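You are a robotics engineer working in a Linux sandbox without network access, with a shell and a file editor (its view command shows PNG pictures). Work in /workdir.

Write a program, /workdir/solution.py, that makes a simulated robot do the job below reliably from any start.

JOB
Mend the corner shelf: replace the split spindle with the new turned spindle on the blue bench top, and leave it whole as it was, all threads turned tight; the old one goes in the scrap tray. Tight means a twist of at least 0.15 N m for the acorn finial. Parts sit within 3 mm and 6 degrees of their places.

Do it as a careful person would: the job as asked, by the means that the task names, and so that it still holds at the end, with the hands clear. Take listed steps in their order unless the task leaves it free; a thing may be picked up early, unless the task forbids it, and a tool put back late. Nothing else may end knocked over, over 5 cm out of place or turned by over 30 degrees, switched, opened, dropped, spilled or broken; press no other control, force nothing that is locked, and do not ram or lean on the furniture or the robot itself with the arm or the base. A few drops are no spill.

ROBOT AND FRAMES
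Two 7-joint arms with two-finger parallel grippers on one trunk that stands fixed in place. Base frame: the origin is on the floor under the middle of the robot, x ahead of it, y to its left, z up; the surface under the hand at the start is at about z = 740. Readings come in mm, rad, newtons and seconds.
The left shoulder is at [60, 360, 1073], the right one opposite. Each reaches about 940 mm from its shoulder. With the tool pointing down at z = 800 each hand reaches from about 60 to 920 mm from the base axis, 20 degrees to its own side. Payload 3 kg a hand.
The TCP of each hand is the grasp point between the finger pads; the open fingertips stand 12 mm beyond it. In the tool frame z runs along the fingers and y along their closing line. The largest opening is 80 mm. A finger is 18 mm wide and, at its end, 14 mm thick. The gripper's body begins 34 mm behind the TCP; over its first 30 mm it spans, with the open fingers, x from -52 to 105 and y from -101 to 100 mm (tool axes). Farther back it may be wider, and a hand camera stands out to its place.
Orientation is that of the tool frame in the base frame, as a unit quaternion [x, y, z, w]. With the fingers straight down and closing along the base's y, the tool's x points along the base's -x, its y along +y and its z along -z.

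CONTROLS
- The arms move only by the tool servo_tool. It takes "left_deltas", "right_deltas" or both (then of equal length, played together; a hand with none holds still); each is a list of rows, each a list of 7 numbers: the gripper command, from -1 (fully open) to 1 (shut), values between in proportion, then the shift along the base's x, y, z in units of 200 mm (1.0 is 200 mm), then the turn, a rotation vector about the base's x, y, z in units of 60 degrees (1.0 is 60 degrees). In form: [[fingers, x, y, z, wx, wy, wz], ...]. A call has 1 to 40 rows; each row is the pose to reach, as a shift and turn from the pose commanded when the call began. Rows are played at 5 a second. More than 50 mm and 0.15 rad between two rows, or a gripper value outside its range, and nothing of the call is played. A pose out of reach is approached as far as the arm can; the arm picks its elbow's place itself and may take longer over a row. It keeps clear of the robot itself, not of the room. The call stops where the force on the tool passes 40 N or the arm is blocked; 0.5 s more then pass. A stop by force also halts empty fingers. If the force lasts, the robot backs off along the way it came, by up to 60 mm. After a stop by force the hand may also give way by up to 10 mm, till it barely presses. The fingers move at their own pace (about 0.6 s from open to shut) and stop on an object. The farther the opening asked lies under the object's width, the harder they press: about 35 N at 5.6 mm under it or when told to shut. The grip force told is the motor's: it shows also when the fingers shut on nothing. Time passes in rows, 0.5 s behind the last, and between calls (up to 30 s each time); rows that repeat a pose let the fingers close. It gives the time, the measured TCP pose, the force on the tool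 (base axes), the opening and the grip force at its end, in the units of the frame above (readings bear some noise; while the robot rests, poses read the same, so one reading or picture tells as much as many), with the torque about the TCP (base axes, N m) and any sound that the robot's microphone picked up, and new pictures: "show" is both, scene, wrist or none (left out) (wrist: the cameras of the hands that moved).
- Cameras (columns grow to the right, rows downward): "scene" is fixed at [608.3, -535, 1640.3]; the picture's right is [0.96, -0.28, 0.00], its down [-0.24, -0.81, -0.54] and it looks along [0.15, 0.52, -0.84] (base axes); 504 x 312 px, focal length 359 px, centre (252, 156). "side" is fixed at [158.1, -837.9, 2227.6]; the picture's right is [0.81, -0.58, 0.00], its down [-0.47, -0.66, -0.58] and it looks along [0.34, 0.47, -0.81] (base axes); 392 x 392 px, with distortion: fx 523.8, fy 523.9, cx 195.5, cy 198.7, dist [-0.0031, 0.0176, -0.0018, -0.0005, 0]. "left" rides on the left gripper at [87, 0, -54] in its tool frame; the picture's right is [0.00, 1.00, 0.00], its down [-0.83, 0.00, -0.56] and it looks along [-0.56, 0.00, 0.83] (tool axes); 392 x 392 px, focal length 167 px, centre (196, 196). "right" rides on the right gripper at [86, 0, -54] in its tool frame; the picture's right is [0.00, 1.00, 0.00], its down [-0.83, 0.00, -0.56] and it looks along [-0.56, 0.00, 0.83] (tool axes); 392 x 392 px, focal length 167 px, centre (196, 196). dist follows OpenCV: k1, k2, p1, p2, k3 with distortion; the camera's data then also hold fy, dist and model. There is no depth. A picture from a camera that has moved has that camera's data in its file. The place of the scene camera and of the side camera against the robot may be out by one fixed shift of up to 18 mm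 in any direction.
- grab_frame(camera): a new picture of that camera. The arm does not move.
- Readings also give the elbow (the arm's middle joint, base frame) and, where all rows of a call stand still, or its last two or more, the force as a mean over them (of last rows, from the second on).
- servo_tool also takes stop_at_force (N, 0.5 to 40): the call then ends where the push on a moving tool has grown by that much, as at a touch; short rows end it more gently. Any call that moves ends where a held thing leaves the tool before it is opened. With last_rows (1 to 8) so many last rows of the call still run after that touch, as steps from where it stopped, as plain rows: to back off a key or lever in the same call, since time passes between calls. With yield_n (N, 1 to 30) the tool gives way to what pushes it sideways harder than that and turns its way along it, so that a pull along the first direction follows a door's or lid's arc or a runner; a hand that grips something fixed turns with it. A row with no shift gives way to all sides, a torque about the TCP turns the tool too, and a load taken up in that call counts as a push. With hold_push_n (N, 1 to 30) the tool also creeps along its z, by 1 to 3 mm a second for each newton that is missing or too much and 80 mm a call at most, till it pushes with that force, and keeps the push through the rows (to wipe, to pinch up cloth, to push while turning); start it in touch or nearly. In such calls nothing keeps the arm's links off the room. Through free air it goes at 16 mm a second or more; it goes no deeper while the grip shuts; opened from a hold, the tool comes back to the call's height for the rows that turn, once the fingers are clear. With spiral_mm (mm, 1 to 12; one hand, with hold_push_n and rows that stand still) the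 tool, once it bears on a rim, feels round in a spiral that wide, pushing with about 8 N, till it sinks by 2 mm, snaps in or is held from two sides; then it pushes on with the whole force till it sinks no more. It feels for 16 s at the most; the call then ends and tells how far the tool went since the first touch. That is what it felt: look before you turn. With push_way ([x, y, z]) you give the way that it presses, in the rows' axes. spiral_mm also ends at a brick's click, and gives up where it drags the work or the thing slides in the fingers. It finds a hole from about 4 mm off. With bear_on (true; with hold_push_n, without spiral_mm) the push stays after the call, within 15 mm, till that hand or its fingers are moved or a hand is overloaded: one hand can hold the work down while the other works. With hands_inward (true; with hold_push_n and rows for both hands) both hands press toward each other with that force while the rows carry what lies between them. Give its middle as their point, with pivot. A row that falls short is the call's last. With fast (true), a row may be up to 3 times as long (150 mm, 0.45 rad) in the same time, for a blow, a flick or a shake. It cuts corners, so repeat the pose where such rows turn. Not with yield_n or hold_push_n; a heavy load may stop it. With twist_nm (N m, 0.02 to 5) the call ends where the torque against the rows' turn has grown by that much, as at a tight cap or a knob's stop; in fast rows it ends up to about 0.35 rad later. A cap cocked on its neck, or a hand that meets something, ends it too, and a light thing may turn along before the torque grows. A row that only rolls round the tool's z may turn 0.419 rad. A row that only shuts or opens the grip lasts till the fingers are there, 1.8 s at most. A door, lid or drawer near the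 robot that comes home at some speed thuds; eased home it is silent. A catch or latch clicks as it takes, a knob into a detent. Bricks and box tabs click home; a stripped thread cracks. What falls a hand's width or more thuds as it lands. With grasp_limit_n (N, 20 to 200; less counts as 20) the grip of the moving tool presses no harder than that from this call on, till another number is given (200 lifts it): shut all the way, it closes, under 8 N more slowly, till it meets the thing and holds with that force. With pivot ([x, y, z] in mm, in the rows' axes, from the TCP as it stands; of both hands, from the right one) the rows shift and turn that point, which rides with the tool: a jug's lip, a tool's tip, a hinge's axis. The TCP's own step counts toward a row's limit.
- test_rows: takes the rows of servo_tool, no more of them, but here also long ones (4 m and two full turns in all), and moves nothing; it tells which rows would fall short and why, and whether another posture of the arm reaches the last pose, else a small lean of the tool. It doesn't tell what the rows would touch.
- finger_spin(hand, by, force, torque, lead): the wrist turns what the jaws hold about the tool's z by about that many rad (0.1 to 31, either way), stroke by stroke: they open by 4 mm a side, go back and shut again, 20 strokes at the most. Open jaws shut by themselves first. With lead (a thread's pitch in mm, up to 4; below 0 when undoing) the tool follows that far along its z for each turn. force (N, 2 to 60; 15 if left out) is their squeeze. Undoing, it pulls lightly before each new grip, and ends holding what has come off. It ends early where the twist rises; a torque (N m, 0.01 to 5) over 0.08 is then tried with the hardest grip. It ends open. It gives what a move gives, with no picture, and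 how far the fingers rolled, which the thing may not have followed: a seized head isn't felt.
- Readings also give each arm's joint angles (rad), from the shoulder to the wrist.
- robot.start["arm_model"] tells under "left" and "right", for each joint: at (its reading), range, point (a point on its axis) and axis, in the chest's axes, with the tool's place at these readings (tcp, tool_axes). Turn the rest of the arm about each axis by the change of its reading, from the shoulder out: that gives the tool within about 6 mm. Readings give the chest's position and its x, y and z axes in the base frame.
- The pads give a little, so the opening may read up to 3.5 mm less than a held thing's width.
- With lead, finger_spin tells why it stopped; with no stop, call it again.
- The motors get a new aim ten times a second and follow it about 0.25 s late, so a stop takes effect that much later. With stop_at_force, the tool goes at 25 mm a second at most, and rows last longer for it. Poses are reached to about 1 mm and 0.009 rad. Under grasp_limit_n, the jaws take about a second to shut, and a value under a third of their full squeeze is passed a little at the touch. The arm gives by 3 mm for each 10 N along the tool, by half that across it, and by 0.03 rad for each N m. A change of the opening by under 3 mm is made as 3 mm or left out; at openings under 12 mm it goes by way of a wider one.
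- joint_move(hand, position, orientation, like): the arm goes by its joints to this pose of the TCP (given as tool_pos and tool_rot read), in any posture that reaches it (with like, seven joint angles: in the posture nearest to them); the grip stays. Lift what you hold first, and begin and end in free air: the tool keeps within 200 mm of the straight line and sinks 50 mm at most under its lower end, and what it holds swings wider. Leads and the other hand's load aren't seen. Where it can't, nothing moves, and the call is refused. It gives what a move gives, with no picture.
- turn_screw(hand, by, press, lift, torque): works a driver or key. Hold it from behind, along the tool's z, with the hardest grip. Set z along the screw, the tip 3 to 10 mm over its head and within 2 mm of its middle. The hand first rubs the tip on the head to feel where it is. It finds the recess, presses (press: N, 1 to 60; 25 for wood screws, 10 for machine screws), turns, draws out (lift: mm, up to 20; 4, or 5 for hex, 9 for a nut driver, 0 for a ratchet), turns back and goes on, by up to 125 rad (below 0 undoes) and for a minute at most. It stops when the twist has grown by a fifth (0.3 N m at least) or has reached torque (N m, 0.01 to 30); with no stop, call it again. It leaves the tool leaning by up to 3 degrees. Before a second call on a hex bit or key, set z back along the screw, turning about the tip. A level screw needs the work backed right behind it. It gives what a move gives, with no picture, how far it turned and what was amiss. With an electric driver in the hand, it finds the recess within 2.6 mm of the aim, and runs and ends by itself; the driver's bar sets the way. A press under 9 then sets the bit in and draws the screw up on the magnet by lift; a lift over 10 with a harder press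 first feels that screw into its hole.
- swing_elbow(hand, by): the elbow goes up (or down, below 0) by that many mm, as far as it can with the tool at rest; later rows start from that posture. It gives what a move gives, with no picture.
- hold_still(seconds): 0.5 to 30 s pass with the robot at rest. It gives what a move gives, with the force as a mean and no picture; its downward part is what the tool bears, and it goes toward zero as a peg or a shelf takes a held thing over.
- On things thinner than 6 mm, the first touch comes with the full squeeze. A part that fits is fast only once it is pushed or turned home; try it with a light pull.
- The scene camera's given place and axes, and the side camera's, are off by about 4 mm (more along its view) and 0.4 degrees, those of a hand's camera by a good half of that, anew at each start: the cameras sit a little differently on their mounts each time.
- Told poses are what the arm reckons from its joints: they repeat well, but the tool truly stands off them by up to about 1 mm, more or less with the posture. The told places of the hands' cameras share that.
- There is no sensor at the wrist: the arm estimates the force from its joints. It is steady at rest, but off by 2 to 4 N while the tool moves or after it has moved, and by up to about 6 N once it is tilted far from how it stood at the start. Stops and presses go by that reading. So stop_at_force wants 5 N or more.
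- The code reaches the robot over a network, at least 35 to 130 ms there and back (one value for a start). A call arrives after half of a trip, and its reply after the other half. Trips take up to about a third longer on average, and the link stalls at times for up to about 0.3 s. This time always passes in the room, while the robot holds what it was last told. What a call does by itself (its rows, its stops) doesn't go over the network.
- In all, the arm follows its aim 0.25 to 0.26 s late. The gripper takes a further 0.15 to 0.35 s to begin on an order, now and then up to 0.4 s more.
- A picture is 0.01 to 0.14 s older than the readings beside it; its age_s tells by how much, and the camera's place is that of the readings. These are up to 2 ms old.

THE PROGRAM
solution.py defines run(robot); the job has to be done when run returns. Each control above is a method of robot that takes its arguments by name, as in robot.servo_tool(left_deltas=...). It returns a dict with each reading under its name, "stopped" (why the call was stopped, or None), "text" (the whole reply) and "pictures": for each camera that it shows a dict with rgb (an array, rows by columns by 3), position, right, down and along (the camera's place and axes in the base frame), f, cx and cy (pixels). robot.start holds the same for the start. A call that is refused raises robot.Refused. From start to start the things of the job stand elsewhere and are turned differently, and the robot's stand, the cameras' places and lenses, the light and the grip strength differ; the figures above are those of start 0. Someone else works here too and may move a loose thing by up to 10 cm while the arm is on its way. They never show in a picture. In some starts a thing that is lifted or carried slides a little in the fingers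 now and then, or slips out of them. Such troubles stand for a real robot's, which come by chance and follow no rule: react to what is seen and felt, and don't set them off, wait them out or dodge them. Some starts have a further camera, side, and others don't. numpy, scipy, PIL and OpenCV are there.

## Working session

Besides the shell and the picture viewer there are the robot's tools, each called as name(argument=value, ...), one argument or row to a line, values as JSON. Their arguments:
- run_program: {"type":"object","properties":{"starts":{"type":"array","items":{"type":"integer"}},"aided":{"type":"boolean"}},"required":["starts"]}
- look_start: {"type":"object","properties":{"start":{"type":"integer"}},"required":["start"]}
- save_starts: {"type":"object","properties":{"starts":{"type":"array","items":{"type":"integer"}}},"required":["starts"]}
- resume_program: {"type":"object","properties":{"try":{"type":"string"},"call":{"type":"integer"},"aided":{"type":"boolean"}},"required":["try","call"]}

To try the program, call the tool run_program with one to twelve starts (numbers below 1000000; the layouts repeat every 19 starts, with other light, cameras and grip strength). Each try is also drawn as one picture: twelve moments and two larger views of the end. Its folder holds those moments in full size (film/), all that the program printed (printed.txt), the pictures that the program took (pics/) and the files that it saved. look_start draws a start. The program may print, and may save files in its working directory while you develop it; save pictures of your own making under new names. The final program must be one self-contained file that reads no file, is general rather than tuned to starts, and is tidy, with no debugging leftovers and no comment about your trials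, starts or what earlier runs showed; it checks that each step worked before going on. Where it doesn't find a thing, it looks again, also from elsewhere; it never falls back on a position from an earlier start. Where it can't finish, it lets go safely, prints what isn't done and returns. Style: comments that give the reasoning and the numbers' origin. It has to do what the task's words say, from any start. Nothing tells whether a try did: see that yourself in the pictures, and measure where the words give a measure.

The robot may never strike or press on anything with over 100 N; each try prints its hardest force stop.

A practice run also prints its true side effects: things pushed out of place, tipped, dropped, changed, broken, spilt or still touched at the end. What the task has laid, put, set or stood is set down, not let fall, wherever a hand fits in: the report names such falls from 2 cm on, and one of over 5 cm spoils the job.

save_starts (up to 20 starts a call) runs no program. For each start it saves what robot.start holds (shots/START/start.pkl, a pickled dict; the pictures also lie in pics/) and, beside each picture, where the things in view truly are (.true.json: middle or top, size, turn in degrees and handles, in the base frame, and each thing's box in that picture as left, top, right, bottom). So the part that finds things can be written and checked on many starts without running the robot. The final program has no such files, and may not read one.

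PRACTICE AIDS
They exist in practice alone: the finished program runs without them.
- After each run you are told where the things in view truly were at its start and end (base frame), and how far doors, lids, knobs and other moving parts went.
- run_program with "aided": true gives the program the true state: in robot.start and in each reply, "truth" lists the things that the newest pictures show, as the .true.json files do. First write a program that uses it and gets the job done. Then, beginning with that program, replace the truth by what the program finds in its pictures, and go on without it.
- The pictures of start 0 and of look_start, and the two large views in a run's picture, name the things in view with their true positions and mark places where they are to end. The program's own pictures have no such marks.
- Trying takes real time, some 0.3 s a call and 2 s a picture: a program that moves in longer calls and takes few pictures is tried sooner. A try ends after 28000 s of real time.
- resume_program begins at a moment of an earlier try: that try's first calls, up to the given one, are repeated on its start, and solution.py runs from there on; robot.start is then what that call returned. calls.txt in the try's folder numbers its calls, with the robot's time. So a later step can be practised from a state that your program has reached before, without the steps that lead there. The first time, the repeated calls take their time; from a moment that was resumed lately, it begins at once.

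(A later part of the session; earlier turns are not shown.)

```bash
cd /workdir && ls && wc -l src/*.py tail.py && cat build.sh mkdev.sh && cat src/a_models.py
```

```text
__pycache__
build.sh
dev.py
dimfit.py
dims.py
ed.py
fv.py
mend.py
mkdev.sh
mont.py
pics
runs
shots
slips.py
solution.py
src
src_v1
start0
summ.py
t1.py
t10.py
t11.py
t12.py
t13.py
t14.py
t2.py
t3.py
t4.py
t5.py
t6.py
t7.py
t8.py
t9.py
tail.py
truth.py
vd.py
vt.py
  190 src/a_models.py
  313 src/b_vision.py
  195 src/c_hand.py
  612 src/d_job.py
  108 tail.py
 1418 total
#!/bin/bash
cd /workdir && cat src/*.py > mend.py
#!/bin/bash
# usage: mkdev.sh STOP [run step]   -> development solution.py
cd /workdir && ./build.sh
R=None
if [ -n "$2" ]; then C=$(grep "^STEP $3 " runs/$2/out.txt | awk '{print $4}'); R="('$2',$3,$C)"; echo "resume call $C"; fi
(cat mend.py tail.py; echo "STOP=${1:-0}; RESUME=$R") > solution.py
python -c "import solution"
"""Mend the corner shelf: swap its split spindle for the new one.

The spindles are caught between the board and two rails, which three acorn
finials clamp on the posts' studs. So the finials and the rails come off and
wait on the bench, the spindles change places, and all goes back in reverse.
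The right hand does all of it. Things are found by matching measured shapes to
its camera's pictures, afresh before every grasp and every fitting. A part that
slips out of the fingers is hunted for, stood up again and taken anew.

Lengths are in mm and angles in rad. A pose is a 4 x 4 matrix.
"""
import itertools
from functools import partial

import cv2
import numpy as np
from numpy.linalg import inv
from scipy.ndimage import map_coordinates, maximum_filter1d
from scipy.optimize import least_squares
from scipy.spatial import cKDTree
from scipy.spatial.transform import Rotation

# ---------------------------------------------------------------- the things
# Sizes are measured on close-up pictures. The shelf's frame lies on the bench
# under the corner post, x along the lower rail and y along the upper one.
BENCH = 740.0
SPAN = 197.0                # from post to post
BOARD_TOP = 20.0
RAIL_SEAT = 80.0            # the posts' shoulders
RAIL_TOP = 98.0
STUD_TOP = 105.0
TENON = 8.0                 # length of a spindle's round end
POSTS = [(0.0, SPAN), (0.0, 0.0), (SPAN, 0.0)]
SOCKETS = [(SPAN * k / 4, 0.0) for k in (1, 2, 3)] + [(0.0, SPAN * k / 4) for k in (1, 2, 3)]

RING = 20                   # points round a circle

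# What a surface looks like; NOTHING is the bench, OTHER any thing but the one looked for.
NOTHING, DARK, STEEL, WOOD, PALE, RED, OTHER, HIDDEN = range(8)


class Failed(Exception):
    """A step did not work out."""


def pose(x=0.0, y=0.0, z=0.0, yaw=0.0, pitch=0.0, roll=0.0):
    result = np.eye(4)
    result[:3, :3] = Rotation.from_euler("ZYX", [yaw, pitch, roll]).as_matrix()
    result[:3, 3] = x, y, z
    return result


def moved(frame, points):
    return np.asarray(points, float) @ frame[:3, :3].T + frame[:3, 3]


def raised(frame, height):
    return pose(z=height) @ frame


def gap(a, b):
    return np.linalg.norm(a[:3, 3] - b[:3, 3])


def twist(a, b):
    return Rotation.from_matrix(a[:3, :3] @ b[:3, :3].T).magnitude()


def yaw_of(frame):
    return np.arctan2(-frame[0, 1], frame[1, 1])


def heading(vector):
    return np.arctan2(vector[1], vector[0])


def unit(vectors):
    return vectors / (np.linalg.norm(vectors, axis=-1, keepdims=True) + 1e-9)


def wrapped(angle):
    return (angle + np.pi) % (2 * np.pi) - np.pi


def prism(look, corners, low, high):
    """A convex piece: its look, and points some 10 mm apart along its edges."""
    corners = np.array(corners, float)
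    rim = np.vstack([np.linspace(a, b, int(np.linalg.norm(b - a) / 10) + 1, endpoint=False)
                     for a, b in zip(corners, np.roll(corners, -1, axis=0))])
    return look, np.array([(x, y, z) for z in (low, high) for x, y in rim])


def box(look, x0, x1, half_width, low, high):
    return prism(look, [(x0, -half_width), (x1, -half_width), (x1, half_width), (x0, half_width)], low, high)


def turned(look, *sections):
    """The convex pieces of a lathe-turned thing; a section lists (height, radius)."""
    angles = np.linspace(0, 2 * np.pi, RING, endpoint=False)
    return [(look, np.array([(r * np.cos(a), r * np.sin(a), z) for z, r in section for a in angles]))
            for section in sections]


def placed(shape, frame):
    return [(look, moved(frame, points)) for look, points in shape]


def drilled(x0, x1, low, high, x):
    """A length of rail with a stud hole at x."""
    return [box(WOOD, x0, x1, 12, low, high)] + placed(HOLE, pose(x, 0, high)) + placed(HOLE, pose(x, 0, low, 0, np.pi))


FINIAL = turned(DARK, [(0, 10.2), (2.5, 10.2), (7.5, 7.7)], [(7.5, 7.7), (13.5, 12.6), (25, 12.6), (38, 1.7)])
SPINDLE = turned(WOOD, [(0, 2.5), (1.5, 4), (8, 4)], [(8, 7), (12, 7), (16, 5)],
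                 [(16, 5), (30, 7.5), (46, 7.5), (60, 5)],
                 [(60, 5), (64, 7), (68, 7)], [(68, 4), (74.5, 4), (76, 2.5)])
POST = (turned(WOOD, [(20, 11), (29, 11), (34, 8)], [(34, 8), (50, 11), (66, 8)], [(66, 8), (71, 11), (80, 11)])
        + turned(STEEL, [(RAIL_SEAT, 3), (89, 3)], [(89, 3), (RAIL_TOP, 3)], [(RAIL_TOP, 3), (STUD_TOP, 3)]))
ARC = [(240 * np.cos(a) - 18, 240 * np.sin(a) - 18) for a in np.linspace(0, np.pi / 2, 40)]
BOARD = [prism(WOOD, [(-18, -18)] + ARC, 0, BOARD_TOP)] + [p for xy in POSTS for p in placed(POST, pose(*xy))]
BOARD_FACE = [(x - 18, y - 18, BOARD_TOP) for x in range(0, 240, 12) for y in range(0, 240, 12) if np.hypot(x, y) < 240]
# A rail's frame lies on its underside, midway between its stud holes, with the half lap at -x.
HOLE = turned(DARK, [(0, 3.6)])
MORTISES = [p for k in (-1, 0, 1) for p in placed(turned(DARK, [(0, 4.2)]), pose(SPAN * k / 4, pitch=np.pi))]
LOWER_RAIL = drilled(-86.5, 114.5, 0, 18, SPAN / 2) + drilled(-110.5, -86.5, 0, 9, -SPAN / 2) + MORTISES
UPPER_RAIL = drilled(-86.5, 114.5, 0, 18, SPAN / 2) + drilled(-110.5, -86.5, 9, 18, -SPAN / 2) + MORTISES
# The block that holds the new spindle, about that spindle.
BLOCK = [box(PALE, -35, 85, 25, 0, 19)]
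BLOCK_HOLES = [pose(z=11), pose(50, z=11)]
TRAY = [box(RED, -75, 75, 55, 0, 35)]


class Thing:
    """Something on the bench, or else on a base: another thing or the hand. Its place is told from there."""

    def __init__(self, name, shape, base=None, place=None):
        self.name, self.shape, self.base, self.place, self.lost = name, shape, base, place, False

    @property
    def pose(self):
        return self.base.pose @ self.place if self.base else self.place

    @property
    def root(self):
        return self.base if isinstance(self.base, Thing) else self


class Part(Thing):
    """A thing that gets carried.

    The fingers take it hold mm over its foot, where it is width mm thick. Its spine is a frame
    in its middle with x along it, from foot to head; lying, it is taken neck mm along that. Its core
    is a rounded box that outlines it roughly: half the length, width and height, and the rounding.
    """

    def __init__(self, name, shape, home, seat):
        super().__init__(name, shape, home, seat)
        self.home, self.seat = home, seat

    def lose(self, how):
        self.base, self.place, self.lost = None, self.pose, True
        return Failed(f"the {self.name} {how}")


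class Finial(Part):
    hold, width, spine, neck, core = 19.5, 25, pose(z=19, pitch=-np.pi / 2), 0, (6.5, 0, 0, 12)


class Spindle(Part):
    hold, width, spine, neck, core = 56, 15, pose(z=38, pitch=-np.pi / 2), 10, (26, 0, 0, 7)


class Rail(Part):
    hold, width, spine, neck, core = 14, 24, pose(2, 0, 9, np.pi), 77, (112, 12, 9, 0)


def pieces_of(things):
    return [piece for thing in things if thing.root.place is not None and not thing.lost
            for piece in placed(thing.shape, thing.pose)]


def points_of(pieces):
    return np.vstack([np.zeros((0, 3))] + [points for _, points in pieces])


def middle(pieces):
    points = points_of(pieces)
    return (points.min(0) + points.max(0))[:2] / 2
```

```bash
cd /workdir && cat src/b_vision.py
```

```text
# -------------------------------------------------------------------- seeing
def ramp(value, low, high):
    return np.clip((value - low) / (high - low), 0, 1)


def spaced(corners, gap):
    """Points gap apart round a polygon, and the side that each lies on."""
    loop = np.vstack([corners, corners[:1]])
    along = np.r_[0, np.cumsum(np.linalg.norm(np.diff(loop, axis=0), axis=1))]
    marks = np.arange(gap / 2, along[-1], gap)
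    return np.column_stack([np.interp(marks, along, c) for c in loop.T]), np.searchsorted(along, marks) - 1


class Picture:
    """A hand camera's picture, with its geometry and its colours sorted."""

    def __init__(self, shot, tool, opening, mount):
        self.rgb = shot["rgb"].astype(np.float32)
        self.position = np.array(shot["position"], float)
        self.axes = np.array([shot["right"], shot["down"], shot["along"]], float)
        self.focal, self.centre = shot["f"], np.array([shot["cx"], shot["cy"]]) - 0.5
        self.tool, self.mount = tool, mount
        # Colour ratios don't change with shadows; the constant tames the grain in the dark.
        red, green, blue = cv2.GaussianBlur(self.rgb, (0, 0), 0.6).transpose(2, 0, 1)
        self.warmth = (red - blue) / (red + blue + 12)
        self.redness = (red - green) / (red + green + 12)
        self.light = np.log(red + green + blue + 30)
        # The bench is blue to grey (warmth under 0.05), wood 0.2 to 0.5, the tray's redness about 0.5.
        cool = 1 - ramp(self.warmth, 0.05, 0.12)
        self.red = ramp(self.redness, 0.28, 0.38) * ramp(blue / (green + 5), 0.6, 0.75)
        self.wood = (1 - cool) * (1 - self.red)
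        fingers = [[(x, side * (opening / 2 + y), z) for x in (-10, 10)
                    for y, z in ((2, 12), (15, 12), (30, -36), (2, -45), (30, -45))] for side in (-1, 1)]
        palm = [(x, y, z) for x, z in ((25, -34), (25, -52)) for y in (-100, 100)]
        body = [(HIDDEN, np.array(points)) for points in fingers + [palm]]
        self.hidden = cv2.dilate(self.draw(placed(body, tool)), np.ones((11, 11), np.uint8)) > 0
        # Paper is at least half as bright again as the bench.
        usual = np.median(self.light[~self.hidden & (cool >= cool[~self.hidden].max() / 2)])
        self.paper = cool * ramp(self.light - usual, 0.36, 0.46)
        self.bench = cool - self.paper

    def seen_from(self, points, mount=None):
        """Points in the camera's axes; mount is the camera's small shift and turn off its told place."""
        mount = self.mount if mount is None else mount
        local = (points - self.position) @ self.axes.T
        return local + mount[:3] + np.cross(mount[3:], local)

    def project(self, points, mount=None):
        local = self.seen_from(points, mount)
        return self.centre + self.focal * local[..., :2] / np.maximum(local[..., 2:], 1.0)

    def outlines(self, pieces):
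        """Each piece's look and outline, back to front: the camera is above, so higher pieces hide lower ones."""
        def order(piece):
            look, points = piece
            return round(points[:, 2].min()), look, -np.linalg.norm(points.mean(0) - self.position)
        for look, points in sorted(pieces, key=order):
            if len(points) == RING and np.linalg.det(points[:3] - self.position) > 0:
                continue                # a hole in a face that is turned away
            points = points[self.seen_from(points)[:, 2] > 12]
            if len(points) > 2:
                yield look, points[cv2.convexHull(self.project(points).astype(np.float32), returnPoints=False)[:, 0]]

    def draw(self, pieces):
        """What each pixel should look like."""
        looks = np.zeros(self.rgb.shape[:2], np.uint8)
        for look, outline in self.outlines(pieces):
            cv2.fillConvexPoly(looks, np.round(self.project(outline) * 16).astype(np.int32), look, shift=4)
        return looks

    @staticmethod
    def read(image, pixels, order=1, outside=0):
        return map_coordinates(image, [pixels[..., 1], pixels[..., 0]], order=order, cval=outside)

    def pick(self, image, local):
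        """A quicker read, at points in the camera's axes."""
        pixels = (self.centre + 0.5 + self.focal * local[..., :2] / np.maximum(local[..., 2:], 1.0)).astype(int)
        return image[pixels[..., 1].clip(0, image.shape[0] - 1), pixels[..., 0].clip(0, image.shape[1] - 1)]

    def strange_edges(self, known):
        """The edges that known pieces don't explain: at most 1 long, at twice the angle of their normals."""
        slopes = [cv2.Sobel(image, -1, 1, 0) / 4 + 1j * cv2.Sobel(image, -1, 0, 1) / 4
                  for image in (self.warmth, self.redness, 0.3 * self.light)]
        edges = sum(slope ** 2 for slope in slopes)
        edges /= np.abs(edges) + 0.07 ** 2
        explained = np.pad(self.hidden[2:-2, 2:-2], 2, constant_values=True).astype(np.uint8)
        for _, outline in self.outlines(known):
            cv2.polylines(explained, [np.round(self.project(outline) * 16).astype(np.int32)], True, 1, 4, shift=4)
        # Only the board has room for a fallen part on it.
        explained |= self.draw([piece for piece in known if len(piece[1]) != len(BOARD[0][1])])
        return np.dstack([edges.real, edges.imag]).astype(np.float32) * (explained == 0)[..., None]

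    def from_above(self, image, xs, ys, z, unseen=0.0):
        """An image spread on the level z, indexed by x and y."""
        grid = np.stack(np.meshgrid(xs, ys, [z], indexing="ij"), axis=-1)[:, :, 0]
        return self.read(np.where(self.hidden, np.float32(unseen), image), self.project(grid), outside=unseen)

    def edges(self, pieces, others, reach):
        """Look for the pieces' outlines within reach pixels of where they are expected.

        Gives outline points, their outward normals in the picture, the pixels where
        the edge was found, and whether it was distinct there.
        """
        looks = self.draw(pieces + [(max(look, OTHER), points) for look, points in others])
        looks[self.hidden] = HIDDEN
        points, normals, kinds = [np.zeros((0, 3))], [np.zeros((0, 2))], []
        for look, outline in self.outlines(pieces):
            marks, sides = spaced(outline, np.clip(np.ptp(outline, axis=0).max() / 20, 0.4, 2.5))
            side = (self.project(np.roll(outline, -1, axis=0)) - self.project(outline))[sides]
            points.append(marks)
            normals.append(side[:, ::-1] * [1, -1] / (np.linalg.norm(side, axis=1, keepdims=True) + 1e-9))
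            kinds += [look] * len(marks)
        points, normals, kinds = np.vstack(points), np.vstack(normals), np.array(kinds)
        pixels = self.project(points)
        deep, inner, outer, beyond, far = (self.read(looks, pixels + step * normals, 0, HIDDEN)
                                           for step in (-3, -1, 1.5, 3.5, reach))
        usable = ((inner == kinds) & (outer != kinds) & (outer == beyond) & (deep != HIDDEN) & (far != HIDDEN)
                  & (kinds != STEEL) & (np.isin(outer, (NOTHING, PALE, OTHER)) | (outer == WOOD) & (kinds == DARK)))
        points, normals, kinds, pixels, outer = (a[usable] for a in (points, normals, kinds, pixels, outer))

        # Across an edge, the measure that tells the two sides apart falls by 0.1 or more within 2 pixels.
        steps = np.arange(-reach - 1, reach + 1.01, 0.25)
        lines = pixels[:, None] + steps[:, None] * normals[:, None]
        profiles = np.array([self.read(image, lines) for image in (self.warmth, self.redness, self.light)])
        (warmer, redder, lighter), steps = profiles[..., :-8] - profiles[..., 8:], steps[4:-4]
        # Against another thing, either side may be the lighter or the warmer one.
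        fall = np.select([test[:, None] for test in (outer != NOTHING, kinds == DARK, kinds == RED)],
                         [np.sqrt(warmer ** 2 + redder ** 2 + (0.3 * lighter) ** 2), np.hypot(warmer, 0.15 * lighter),
                          redder], warmer)
        peaks = np.where(fall == maximum_filter1d(fall, 9), np.minimum(fall, 0.25), 0)
        best = np.argmax(peaks * (1 - 0.5 * (steps / reach) ** 2), axis=1)
        distinct = (fall[np.arange(len(best)), best] > 0.07) & (np.abs(steps[best]) < reach)
        found = pixels + steps[best][:, None] * normals

        # Ratios favour the brighter side, so the edge is then set where the two colours mix half and half.
        steps = np.linspace(-2, 2, 17)
        lines = found[:, None] + steps[:, None] * normals[:, None]
        colours = np.stack([self.read(self.rgb[..., c], lines) for c in range(3)], axis=-1)
        contrast = colours[:, :3].mean(1) - colours[:, -3:].mean(1)
        share = np.einsum("nsc,nc->ns", colours - colours[:, -3:].mean(1, keepdims=True), contrast)
        share = np.clip(share / ((contrast ** 2).sum(1, keepdims=True) + 1e-6), 0, 1)
        found += np.clip(4 * (share.mean(1) - 0.5), -1, 1)[:, None] * normals
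        return points, normals, found, distinct


def nudge(change):
    result = np.eye(4)
    result[:3, :3] = Rotation.from_rotvec(change[3:]).as_matrix()
    result[:3, 3] = change[:3]
    return result


# How far a fit may expect to shift and turn something, along and about x, y and z.
ON_BENCH = np.array([8, 8, 0, 0, 0, 0.1])
ANYHOW = np.array([4, 4, 4, 0.15, 0.15, 0.15])
MOUNT_ERROR = np.array([2.5, 2.5, 3.5, 0.005, 0.005, 0.005])    # from the robot's data sheet


def fit(shape, start, pictures, others=(), freedom=ON_BENCH, axes=None, calibrate=False, reaches=(8, 5, 3, 2.5)):
    """Move a shape till its outlines lie on the pictures' edges.

    Gives its pose and the share of its outline that then matches. With calibrate, the
    camera's place on the hand is corrected as well, which needs views from all round.
    """
    frame = np.eye(4) if axes is None else axes.copy()
    if axes is None:
        frame[:3, 3] = start[:3, 3]
    rest = inv(frame) @ start
    values, match = np.zeros(12 if calibrate else 6), 0.0

    def where(v):
        return frame @ nudge(v[:6] * freedom) @ rest

    def misses(v, sightings):
        now, mount = where(v), v[6:] * MOUNT_ERROR if calibrate else None
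        return np.concatenate([((picture.project(moved(now, points), mount) - found) * normals).sum(1)
                               for picture, points, normals, found in sightings])

    for reach in reaches:
        now, sightings, expected = where(values), [], 0
        for picture in pictures:
            points, normals, found, distinct = picture.edges(placed(shape, now), list(others), reach)
            sightings.append((picture, moved(inv(now), points[distinct]), normals[distinct], found[distinct]))
            expected += len(points)
        if expected < 12:
            return start, 0.0
        values = least_squares(lambda v: np.r_[misses(v, sightings), np.repeat(v, 25) / 5], values,
                               loss="cauchy", f_scale=reach / 5, max_nfev=15).x
        if calibrate:
            pictures[0].mount[:] = values[6:] * MOUNT_ERROR
        match = np.sum(np.abs(misses(values, sightings)) < 1.2) / expected
    return where(values), match


def search(shape, picture, centre, others, radius=330, step=4.0):
    """Find a shape on the bench within radius of centre. Gives what fit gives.

    The likely places are those where its colour fills it and bare bench surrounds it;
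    the outline decides between them.
    """
    chance = np.random.default_rng(0)
    sizes = np.array([np.linalg.norm(np.ptp(points, axis=0)) ** 1.5 for _, points in shape])
    inside = np.array([points.mean(0) + np.sqrt(chance.uniform(0.1, 0.9)) * (chance.choice(points) - points.mean(0))
                       for _, points in (shape[k] for k in chance.choice(len(shape), 240, p=sizes / sizes.sum()))])
    corners = points_of(shape)
    plan = np.vstack([corners[:, :2] + 8 * np.array([np.cos(a), np.sin(a)]) for a in np.arange(8) * np.pi / 4])
    loop = cv2.convexHull(plan.astype(np.float32))[:, 0]
    around = np.pad(spaced(loop, cv2.arcLength(loop, True) / 50)[0], ((0, 0), (0, 1)))

    pad = int(np.linalg.norm(plan, axis=1).max() / step) + 2
    count = 2 * int(radius / step) + 1
    xs, ys = (c + step * (np.arange(count + 2 * pad) - count // 2 - pad) for c in centre[:2])
    taken = cv2.dilate(picture.draw(others), np.ones((3, 3), np.uint8)) > 0
    own = {RED: picture.red, PALE: picture.wood + picture.paper}.get(shape[0][0], picture.wood)
    own = np.where(taken, np.float32(0.3), own)
    levels = np.round(inside[:, 2] / 5).astype(int)
    layers = {k: picture.from_above(own, xs, ys, BENCH + 5 * k, 0.5) for k in set(levels)}
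    # The bench shows beside a thing's foot on its near side, and beside its top on the far side.
    bare = np.max([picture.from_above(np.where(taken, np.float32(0.7), picture.bench + picture.paper / 2), xs, ys, BENCH + z, 0.6)
                   for z in np.linspace(0, corners[:, 2].max(), 4)], axis=0)
    tests = [(inside, [layers[k] for k in levels]), (around, [bare] * len(around))]
    finds = []
    for yaw in np.radians(np.arange(0, 360, 5)):
        score = 1.0
        for points, layers in tests:
            cells = np.round(moved(pose(yaw=yaw), points)[:, :2] / step).astype(int) + pad
            score = score * sum(layer[i:i + count, j:j + count] for layer, (i, j) in zip(layers, cells)) / len(cells)
        i, j = np.unravel_index(score.argmax(), score.shape)
        finds.append((score[i, j], pose(xs[i + pad], ys[j + pad], BENCH, yaw)))
    tried = []
    for score, start in sorted(finds, key=lambda find: -find[0]):
        if score > 0.4 and len(tried) < 6 and all(twist(start, other) > 0.3 for other, _, _, _ in tried):
            tried.append((start, score, *fit(shape, start, [picture], others, reaches=(8, 8, 5, 3, 2.5))))
    return max(tried, key=lambda t: t[1] * t[3])[2:] if tried else (None, 0.0)


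def rough_scorer(core, pictures, others):
    """A function that rates many spines at once (rows of x, y, z, yaw, pitch, roll).

    A core scores where it is wood-coloured and its outline runs along edges that no known thing explains.
    """
    length, width, height, rounding = core
    count = 3 + int(length / 12)
    angles = np.radians(np.r_[[0] * count, [180] * count, 45, 90, 135, 225, 270, 315])[:, None, None]
    stations = length * np.r_[np.tile(np.linspace(-0.95, 0.95, count), 2), 1, 1, 1, -1, -1, -1][:, None, None]
    maps = [picture.strange_edges(others) for picture in pictures]

    def rate(spines, blur):
        turns, total = Rotation.from_euler("ZYX", spines[:, 3:]).as_matrix(), 0
        for picture, edges in zip(pictures, maps):
            along, side, up = np.einsum("ij,njk->kni", picture.axes, turns)
            centres = picture.seen_from(spines[:, :3])
            across = unit(np.cross(along, centres))
            normals = np.cos(angles) * across + np.sin(angles) * np.cross(unit(centres), across)
            out = rounding + width * np.abs((normals * side).sum(2)) + height * np.abs((normals * up).sum(2))
            axis = centres + stations * along
            found = picture.pick(cv2.GaussianBlur(edges, (0, 0), blur), axis + out[..., None] * normals)
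            x, y, _ = normals.transpose(2, 0, 1)
            agreement = (found[..., 0] * (x * x - y * y) + found[..., 1] * 2 * x * y) / (x * x + y * y)
            total = total + (agreement * picture.pick(picture.wood, axis)).mean(0)
        return total
    return rate


def hunt(part, pictures, centre, radius, others):
    """Find a part that may have come to rest anyhow within radius of centre. Gives what fit gives."""
    chance, count = np.random.default_rng(0), 200000
    length, width, height, rounding = part.core
    pitch = np.choose(chance.choice(3, count, p=(0.6, 0.15, 0.25)), (0, -np.pi / 2, chance.normal(0, 0.2, count)))
    roll = chance.choice((0, np.pi / 2), count)
    floor = np.choose(chance.integers(0, 3, count), (0, BOARD_TOP, chance.uniform(0, STUD_TOP, count)))
    z = BENCH + floor + rounding + length * np.abs(np.sin(pitch)) + np.cos(pitch) * np.where(roll, width, height)
    spines = np.column_stack([centre + chance.uniform(-radius, radius, (count, 2)), z,
                              chance.uniform(0, np.pi, count), pitch, roll])
    rate = rough_scorer(part.core, pictures, others)
    scores = np.concatenate([rate(batch, 2) for batch in np.split(spines, 40)])
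    # The best guesses climb by random steps, on ever sharper edges.
    for keep, blur in ((2000, 2), (800, 1), (300, 0.5)):
        spines = spines[np.argsort(-scores)[:keep]]
        scores = rate(spines, blur)
        for _ in range(60):
            steps = chance.normal(size=(keep, 6)) * chance.uniform(0.2, 1, (keep, 1)) * blur
            trials = spines + steps * [2, 2, 2, 2 / length, 2 / length, 0.1]
            trials[:, :3] += Rotation.from_euler("ZYX", spines[:, 3:]).apply([length / 10, 0, 0]) * chance.normal(size=(keep, 1))
            better = rate(trials, blur)
            spines[better > scores] = trials[better > scores]
            scores = np.maximum(scores, better)
    guesses = []
    for spine in (pose(*spines[k]) for k in np.argsort(-scores) if scores[k] > 0.6 * scores.max()):
        if len(guesses) < 3 and all(gap(spine, other) > 8 for other in guesses):
            guesses.append(spine)
    # The core looks the same from either end and either way up; the true outline doesn't.
    starts = [guess @ pose(yaw=yaw, roll=roll) @ inv(part.spine)
              for guess in guesses for yaw in (0, np.pi) for roll in ((0, np.pi) if width else (0,))]
    finds = [fit(part.shape, start, pictures, others, ANYHOW, start @ part.spine, reaches=(4, 3, 3, 2.5)) for start in starts]
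    return max(finds, key=lambda find: find[1], default=(None, 0.0))


def blemish(picture, spindle, others):
    """How sharply light and dark alternate across a spindle's belly, or None if it isn't in view."""
    towards = picture.position - spindle[:3, 3]
    angles = np.arctan2(towards[1], towards[0]) + np.linspace(-0.65, 0.65, 9)
    points = spindle[:3, 3] + [[(7 * np.cos(a), 7 * np.sin(a), z) for a in angles] for z in range(24, 53, 2)]
    pixels = picture.project(points)
    covered = picture.read((picture.hidden | (picture.draw(others) > 0)).astype(np.uint8), pixels, 0, 1).any(1)
    if covered.mean() > 0.4 or np.hypot(*towards[:2]) < 0.5 * towards[2]:
        return None
    light = picture.read(np.log(picture.rgb.sum(2) + 30), pixels[~covered])
    # A sound spindle only shades off evenly to its sides.
    shading = np.polyval(np.polyfit(angles, light.mean(0), 1), angles)
    return np.std(light - shading)
```

```bash
cd /workdir && cat src/c_hand.py; cat tail.py
```

```text
# -------------------------------------------------------------------- moving
ROLL_ROW = 0.415            # a row that only rolls may turn 0.419
STROKE = 5.39               # 13 such rows; the wrist's whole range is 5.72
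PLAY = 22                   # how much wider than a thing the fingers open for it


def tool_pose(point, yaw, lean=0.0):
    """Fingers down, the camera looking along yaw; a lean above 0 lowers the camera's side."""
    return pose(*point, yaw, np.pi - lean)


class Hand:
    """One arm. Every move is asked for from the measured pose, so repeating it corrects it."""

    def __init__(self, robot, side):
        self.robot, self.side, self.reply = robot, side, robot.start
        mirror = 1 if side == "right" else -1
        self.shoulder = np.array([60, -360 * mirror, 1073.0])
        self.mid_roll = 0.785 * mirror      # the yaw off the arm's direction with the wrist mid-range
        self.rest = tool_pose((400, -340 * mirror, 1180), 0)     # inside the shoulders, as a wall may be near
        self.mount = np.zeros(6)
        self.opening = 80.0
        self.load = None

    def reading(self, name):
        return self.reply[f"{self.side}_{name}"]

    @property
    def pose(self):
        result = pose(*self.reading("tool_pos"))
        result[:3, :3] = Rotation.from_quat(self.reading("tool_rot")).as_matrix()
        return result

    def look(self):
        shot = self.robot.grab_frame(camera=self.side)["pictures"][self.side]
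        return Picture(shot, self.pose, self.reading("grip_width"), self.mount)

    def polar(self, tool):
        """Distance, bearing, height, wrist roll and lean: paths straight in these stay within reach."""
        x, y, _ = tool[:3, 3] - self.shoulder
        bearing = np.arctan2(y, x)
        return np.array([np.hypot(x, y), bearing, tool[2, 3], wrapped(yaw_of(tool) - bearing - self.mid_roll),
                         np.arctan2(-tool[2, 0], -tool[2, 2])])

    def from_polar(self, distance, bearing, z, roll, lean):
        x, y = self.shoulder[:2] + distance * np.array([np.cos(bearing), np.sin(bearing)])
        return tool_pose((x, y, z), bearing + self.mid_roll + roll, lean)

    def nearest(self, tool):
        """The nearest pose in easy reach, for looking."""
        far = np.sqrt(760 ** 2 - (tool[2, 3] + 210 - self.shoulder[2]) ** 2)
        return self.from_polar(*np.clip(self.polar(tool), [350, -2, 0, -2.6, -1], [far, 2, 2000, 2.6, 1]))

    def stretch(self, tool):
        """From shoulder to wrist, 719 mm at most. By the arm's model, the wrist is 207 mm behind the TCP, 88 mm off."""
        x, y, z = moved(inv(tool), self.shoulder)
        return np.hypot(np.hypot(x, y) - 88, z + 207)

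    def within(self, tool, stretch):
        """The pose, drawn in towards the shoulder till it takes no more than that stretch."""
        for _ in range(3):
            tool = self.from_polar(*self.polar(tool) - [max(0, self.stretch(tool) - stretch), 0, 0, 0, 0])
        return tool

    def spare_reach(self, tool):
        """How far a pose is from the arm's limits; a hundredth of a radian of roll counts as 1 mm."""
        _, _, _, roll, lean = self.polar(tool)
        folded = np.hypot(*(moved(tool, (0, 0, -207)) - self.shoulder)[:2])
        return min(708 - self.stretch(tool), folded - 310, 100 * (2.8 - roll), 100 * (roll + 2.8 - 1.8 * max(lean, 0)))

    def call(self, control, **arguments):
        self.reply = getattr(self.robot, control)(**arguments)
        if self.load and self.reading("grip_width") < 5:
            raise self.unload().lose("slipped out of the fingers")
        return self.reply["stopped"]

    def play(self, rows, **options):
        """Play rows of (opening, shift, turn); tells whether they were stopped."""
        deltas = [[1 - opening / 40, *(np.array(shift) / 200).tolist(), *(np.array(turn) / np.radians(60)).tolist()]
                  for opening, shift, turn in rows]
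        self.opening = rows[-1][0]
        return self.call("servo_tool", **{f"{self.side}_deltas": deltas}, **options)

    def fingers(self, opening):
        self.play([(opening, (0, 0, 0), (0, 0, 0))], grasp_limit_n=200)

    def move(self, target, step):
        """Head for a pose, step mm to a row, for at most half a turn."""
        now = self.pose
        start, end = self.polar(now), self.polar(target)
        change = end - start
        length = np.linalg.norm(change[:3] * [1, max(start[0], end[0]), 1])
        count = int(max(length / step, (abs(change[1] + change[3]) + abs(change[4])) / 0.135)) + 1
        limit = max(700, self.stretch(now), self.stretch(target))
        for count in itertools.count(count):
            path = [self.within(self.from_polar(*p), limit) for p in np.linspace(start, end, count + 1)[1:]] + [target]
            if max(map(gap, [now] + path, path)) < 48:
                break
        if self.play([(self.opening, (p - now)[:3, 3], Rotation.from_matrix((p @ inv(now))[:3, :3]).as_rotvec())
                      for p in path[:22]]):
            raise Failed(f"the {self.side} hand was stopped on its way to {np.round(target[:3, 3])}")

    def go(self, target, step=40.0):
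        """Go to a pose through what should be free air."""
        for _ in range(6):
            if gap(self.pose, target) < 2.5 and twist(self.pose, target) < 0.03:
                return
            self.move(target, step)
        raise Failed(f"the {self.side} hand can't get to {np.round(target[:3, 3])}")

    def unwind(self):
        """The arm's first and third joints can wind up against each other till one is at its end."""
        self.call("joint_move", hand=self.side, position=self.reading("tool_pos"), orientation=self.reading("tool_rot"),
                  like=[0, -0.5, 0, 2.4, 0, 1.2, 0])

    def settle(self, target):
        """Close the last millimetre, which the joints' friction leaves."""
        for _ in range(3):
            if np.hypot(*(self.pose - target)[:2, 3]) > 0.3 or twist(self.pose, target) > 0.005:
                self.move(target, 5)

    def feel_down(self, z, step=5.0):
        """Sink to a height or till something is touched; gives the height reached.

        The force reading wanders by a few newtons, so a stop counts only if a second try gets no deeper.
        """
        for _ in range(4):
            before = self.pose[2, 3]
            count = min(39, int(abs(before - z) / step) + 1)
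            rows = [(self.opening, (0, 0, dz), (0, 0, 0)) for dz in np.linspace(0, z - before, count + 1)[1:]]
            stopped = self.play(rows, stop_at_force=6)
            if not stopped or self.pose[2, 3] < z + 4 or before - self.pose[2, 3] < 1:
                break
        return self.pose[2, 3]

    def roll_to_end(self, way):
        """Wind the wrist back so that a whole stroke is free; way is 1 for anticlockwise from above."""
        by = self.reading("joint angles")[6] * np.sign(self.mid_roll) + self.mid_roll - way * STROKE / 2
        turns = np.linspace(0, by, int(abs(by) / ROLL_ROW) + 2)[1:]
        self.play([(self.opening, (0, 0, 0), (0, 0, turn)) for turn in turns])

    def stroke(self, way, squeeze, keep=False):
        """Grip, turn by a stroke while following the 1 mm thread, and unless keep, let go and wind back."""
        rise = way * STROKE / (2 * np.pi)
        shares = np.linspace(0, 1, 14)
        rows = [(0, (0, 0, rise * s), (0, 0, way * STROKE * s)) for s in [*shares, 1]]
        if not keep:
            rows += [(36, (0, 0, rise), (0, 0, way * STROKE * s)) for s in shares[::-1]]
        if self.play(rows, grasp_limit_n=squeeze):
            raise Failed("a finial can't be turned")

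    def grip(self, least, most):
        """Shut the fingers; tells whether they hold something that thick. The pads give by up to 3.5 mm."""
        opening = self.opening
        self.fingers(0)
        if least - 4 < self.reading("grip_width") < most + 2:
            return True
        self.fingers(max(opening, most + 10))
        return False

    def take(self, part):
        """Grip a part and count it as the load. The jaws square and centre it."""
        spine = inv(self.pose) @ part.pose @ part.spine
        along, side, up = spine[:3, :3].T
        if isinstance(part, Rail):
            face, least, most = (side, 24, 24) if abs(side[1]) > abs(up[1]) else (up, 18, 18)
        else:               # a fallen finial may also be caught by its ends
            face, least, most = unit([0, 1, 0] - along[1] * along), part.width, part.width + 25 * abs(along[1])
        if not self.grip(least, most):
            raise part.lose("isn't between the fingers")
        pivot = pose(*spine[:3, 3] - (spine[:3, 3] @ along) * along)
        square = np.cross(face * np.sign(face[1]), (0, 1, 0)) * (self.reading("grip_width") < least + 2)
        square = unit(square) * np.arcsin(min(1, np.linalg.norm(square)))
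        part.place = pivot @ nudge(np.r_[0, -pivot[1, 3], 0, square]) @ inv(pivot) @ spine @ inv(part.spine)
        self.load, part.base = part, self

    def unload(self):
        part, self.load = self.load, None
        part.base, part.place = None, part.pose
        return part

    def release(self):
        self.fingers(self.unload().width + PLAY)


def clearance(tool, opening, points):
    """The least distance between points and the hand, as boxes measured on the other hand's pictures of it."""
    inner, outer = opening / 2, opening / 2 + 19
    boxes = np.array([[(-10, inner, -36), (10, outer, 12)], [(-10, -outer, -36), (10, -inner, 12)],     # fingers
                      [(-21, -102, -60), (21, 102, -36)], [(-32, -102, -150), (32, 102, -60)],          # palm
                      [(-54, -17, -100), (106, 17, -45)], [(-50, -50, -260), (50, 50, -100)]])          # camera, wrist
    local = moved(inv(tool), points)[:, None]
    return np.linalg.norm(np.maximum(0, np.maximum(boxes[:, 0] - local, local - boxes[:, 1])), axis=2).min(initial=100)




# ---- development harness (not part of the program)
import sys, time, pickle, traceback
sys.path.insert(0, '/workdir')
from dev import Rec, extra
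from dims import shelf_from
np.set_printoptions(precision=2, suppress=True, linewidth=220)
OUT = None
def log(*a): print(*a, file=OUT, flush=True)
class Rec2(Rec):
    n = 0
    def _put(s, n, k, v):
        Rec._put(s, n, k, v)
        if n == 'start': return
        Rec2.n += 1
        if n != 'grab_frame':
            side = 'left' if 'left_deltas' in k or k.get('hand') == 'left' else 'right'
            o = {a: b for a, b in k.items() if 'deltas' not in a and a != 'hand'}
            log(f"   .{Rec2.n} {v['clock']:.0f}s {side[0]} {len(k.get(side+'_deltas',[]))}", v[side+'_tool_pos'], 'q7', v[side+'_joint angles'][6], 'F', v[side+'_ft_force'], 'w', v[side+'_grip_width'], v[side+'_gripper_force'], o or '', extra(v)[:150])
        else: Rec2.truth = v.get('truth')
def kind(shape):
    for n, s in (('shelf', BOARD), ('acorn', FINIAL), ('spindle', SPINDLE), ('rail', RAIL_BAR), ('block', BLOCK), ('tray', TRAY)):
        if shape[0][1].shape == s[0][1].shape and shape[0][0] == s[0][0]: return n
def err(shape, W, T):
    k = kind(shape)
    if not T or W is None: return ''
    try:
        if k == 'shelf':
            o, a, R = shelf_from(T); S = pose(*o, 740, a); c = [65, 65, 0]
            return np.r_[(moved(W, c) - moved(S, c))[:2], np.degrees(wrapped(yaw_of(W) - a))]
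        c = moved(W, {'acorn': (0, 0, 19), 'spindle': (0, 0, 38), 'rail': (2, 0, 9), 'block': (0, 0, 49), 'tray': (0, 0, 17)}[k])
        t = min((t for t in T if {'block': 'spindle'}.get(k, k) in t['name'] and 'centre' in t), key=lambda t: np.linalg.norm(c - t['centre']))
        return c - t['centre'], 'tilt', round(float(np.degrees(np.arccos(min(1, W[2, 2])))), 1), t['tilt']
    except Exception: return '?'
_fit, _search, _look, _blemish, _attempt = fit, search, Hand.look, blemish, Job.attempt
DEPTH = [0]; FITS = None
def fit(shape, start, pictures, others=(), freedom=ON_BENCH, axes=None, **k):
    mount = pictures[0].mount.copy()
    W, m = _fit(shape, start, pictures, others, freedom, axes, **k)
    if not DEPTH[0]:
        held = axes is not None and np.allclose(axes, pictures[0].tool)
        small = lambda ps: [(l, p.astype(np.float32)) for l, p in ps]
        pickle.dump(([p.n for p in pictures], small(shape), start, small(others), freedom, axes, k, mount, W, m), FITS); FITS.flush()
        log(f"  fit@{pictures[0].n}", 'held' if held else '', kind(shape), round(m, 2), (inv(axes) @ W)[:3, 3] if held else np.r_[W[:3, 3], np.degrees(yaw_of(W))], 'err', err(shape, W, pictures[0].truth),
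            pictures[0].mount * [1, 1, 1, 1e3, 1e3, 1e3] if k.get('calibrate') else '')
    return W, m
def search(shape, picture, *a, **k):
    DEPTH[0] += 1
    try: W, m = _search(shape, picture, *a, **k)
    finally: DEPTH[0] -= 1
    log(f"  search@{picture.n}", kind(shape), round(m, 2), None if W is None else np.r_[W[:3, 3], np.degrees(yaw_of(W))], 'err', err(shape, W, picture.truth))
    return W, m
def blemish(picture, spindle, others):
    b = _blemish(picture, spindle, others)
    if b: log(f"  blemish@{picture.n}", spindle[:2, 3].round(), round(b, 3))
    return b
def look(self):
    p = _look(self); p.n = Rec2.n - N0; p.truth = Rec2.truth
    if self.load and p.truth:
        t = min((t for t in p.truth if 'centre' in t), key=lambda t: np.linalg.norm(p.tool[:3, 3] - t['centre']) + 1e3 * (self.load.name.split()[-1] not in t['name']))
        log(f'  inhand@{p.n}', t['name'], moved(inv(p.tool), t['centre']).round(1), 'tilt', t.get('tilt'))
    return p
Hand.look = look
def attempt(self, what, step):
    global K
    K += 1
    if RESUME and K <= RESUME[1]:
        if K < RESUME[1]: return True
        st = pickle.load(open(f'/workdir/runs/{RESUME[0]}/state{K}.pkl', 'rb'))
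        objs = self.things + [self.right, self.left]
        self.all = objs
        for o, d in zip(objs + [self], st):
            for a, v in d.items():
                if isinstance(v, tuple) and v[0] == 'ref': v = objs[v[1]]
                if isinstance(v, tuple) and v[0] == 'refs': v = [objs[i] for i in v[1]]
                if a in ('base', 'place', 'name', 'mount', 'opening', 'load', 'old', 'things', 'bare', 'leaflet', 'dragged', 'seat'): setattr(o, a, v)
    if not hasattr(self, 'all'): self.all = self.things + [self.right, self.left]
    def enc(v):
        if isinstance(v, (Thing, Hand)): return ('ref', self.all.index(v))
        if isinstance(v, list) and v and isinstance(v[0], Thing): return ('refs', [self.all.index(t) for t in v])
        return v
    pickle.dump([{a: enc(v) for a, v in vars(o).items() if a not in ('robot', 'reply', 'all', 'shape')} for o in self.all + [self]], open(f'state{K}.pkl', 'wb'))
    log(f"STEP {K} call {Rec2.n} real {time.time()-T0:.0f}: {what}")
    if STOP and K >= STOP: raise SystemExit
    def guarded():
        try: step()
        except Dropped as e:
            print('DROPPED', what, e, 'call', Rec2.n)
            pickle.dump([{a: enc(v) for a, v in vars(o).items() if a not in ('robot', 'reply', 'all', 'shape')} for o in self.all + [self]], open(f'state_drop.pkl', 'wb'))
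            spot = self.right.pose[:2, 3]; self.right.fingers(80)
            for h, t in ((400, 0), (200, -1), (200, 0), (200, 1.2), (200, 2.6)): self.look_down(self.right, spot, h, t)
            raise SystemExit
    return _attempt(self, what, guarded)
Job.attempt = attempt
_run, _print = run, print
def print(*a, **k):
    _print(*a, **k)
    if 'file' not in k: _print('PRINT', *a, file=OUT, flush=True)
def run(robot):
    global OUT, FITS, K, T0, N0
    OUT, FITS, K, T0 = open('out.txt', 'w'), open('fits.pkl', 'wb'), 0, time.time()
    N0 = Rec2.n = RESUME[2] if RESUME else 0
    robot = Rec2(robot)
    if 'right_tool_pos' not in robot.start: robot.start = robot.hold_still(seconds=0.5)
    try: _run(robot)
    except SystemExit: pass
    except Exception: print(traceback.format_exc()[-900:])
```

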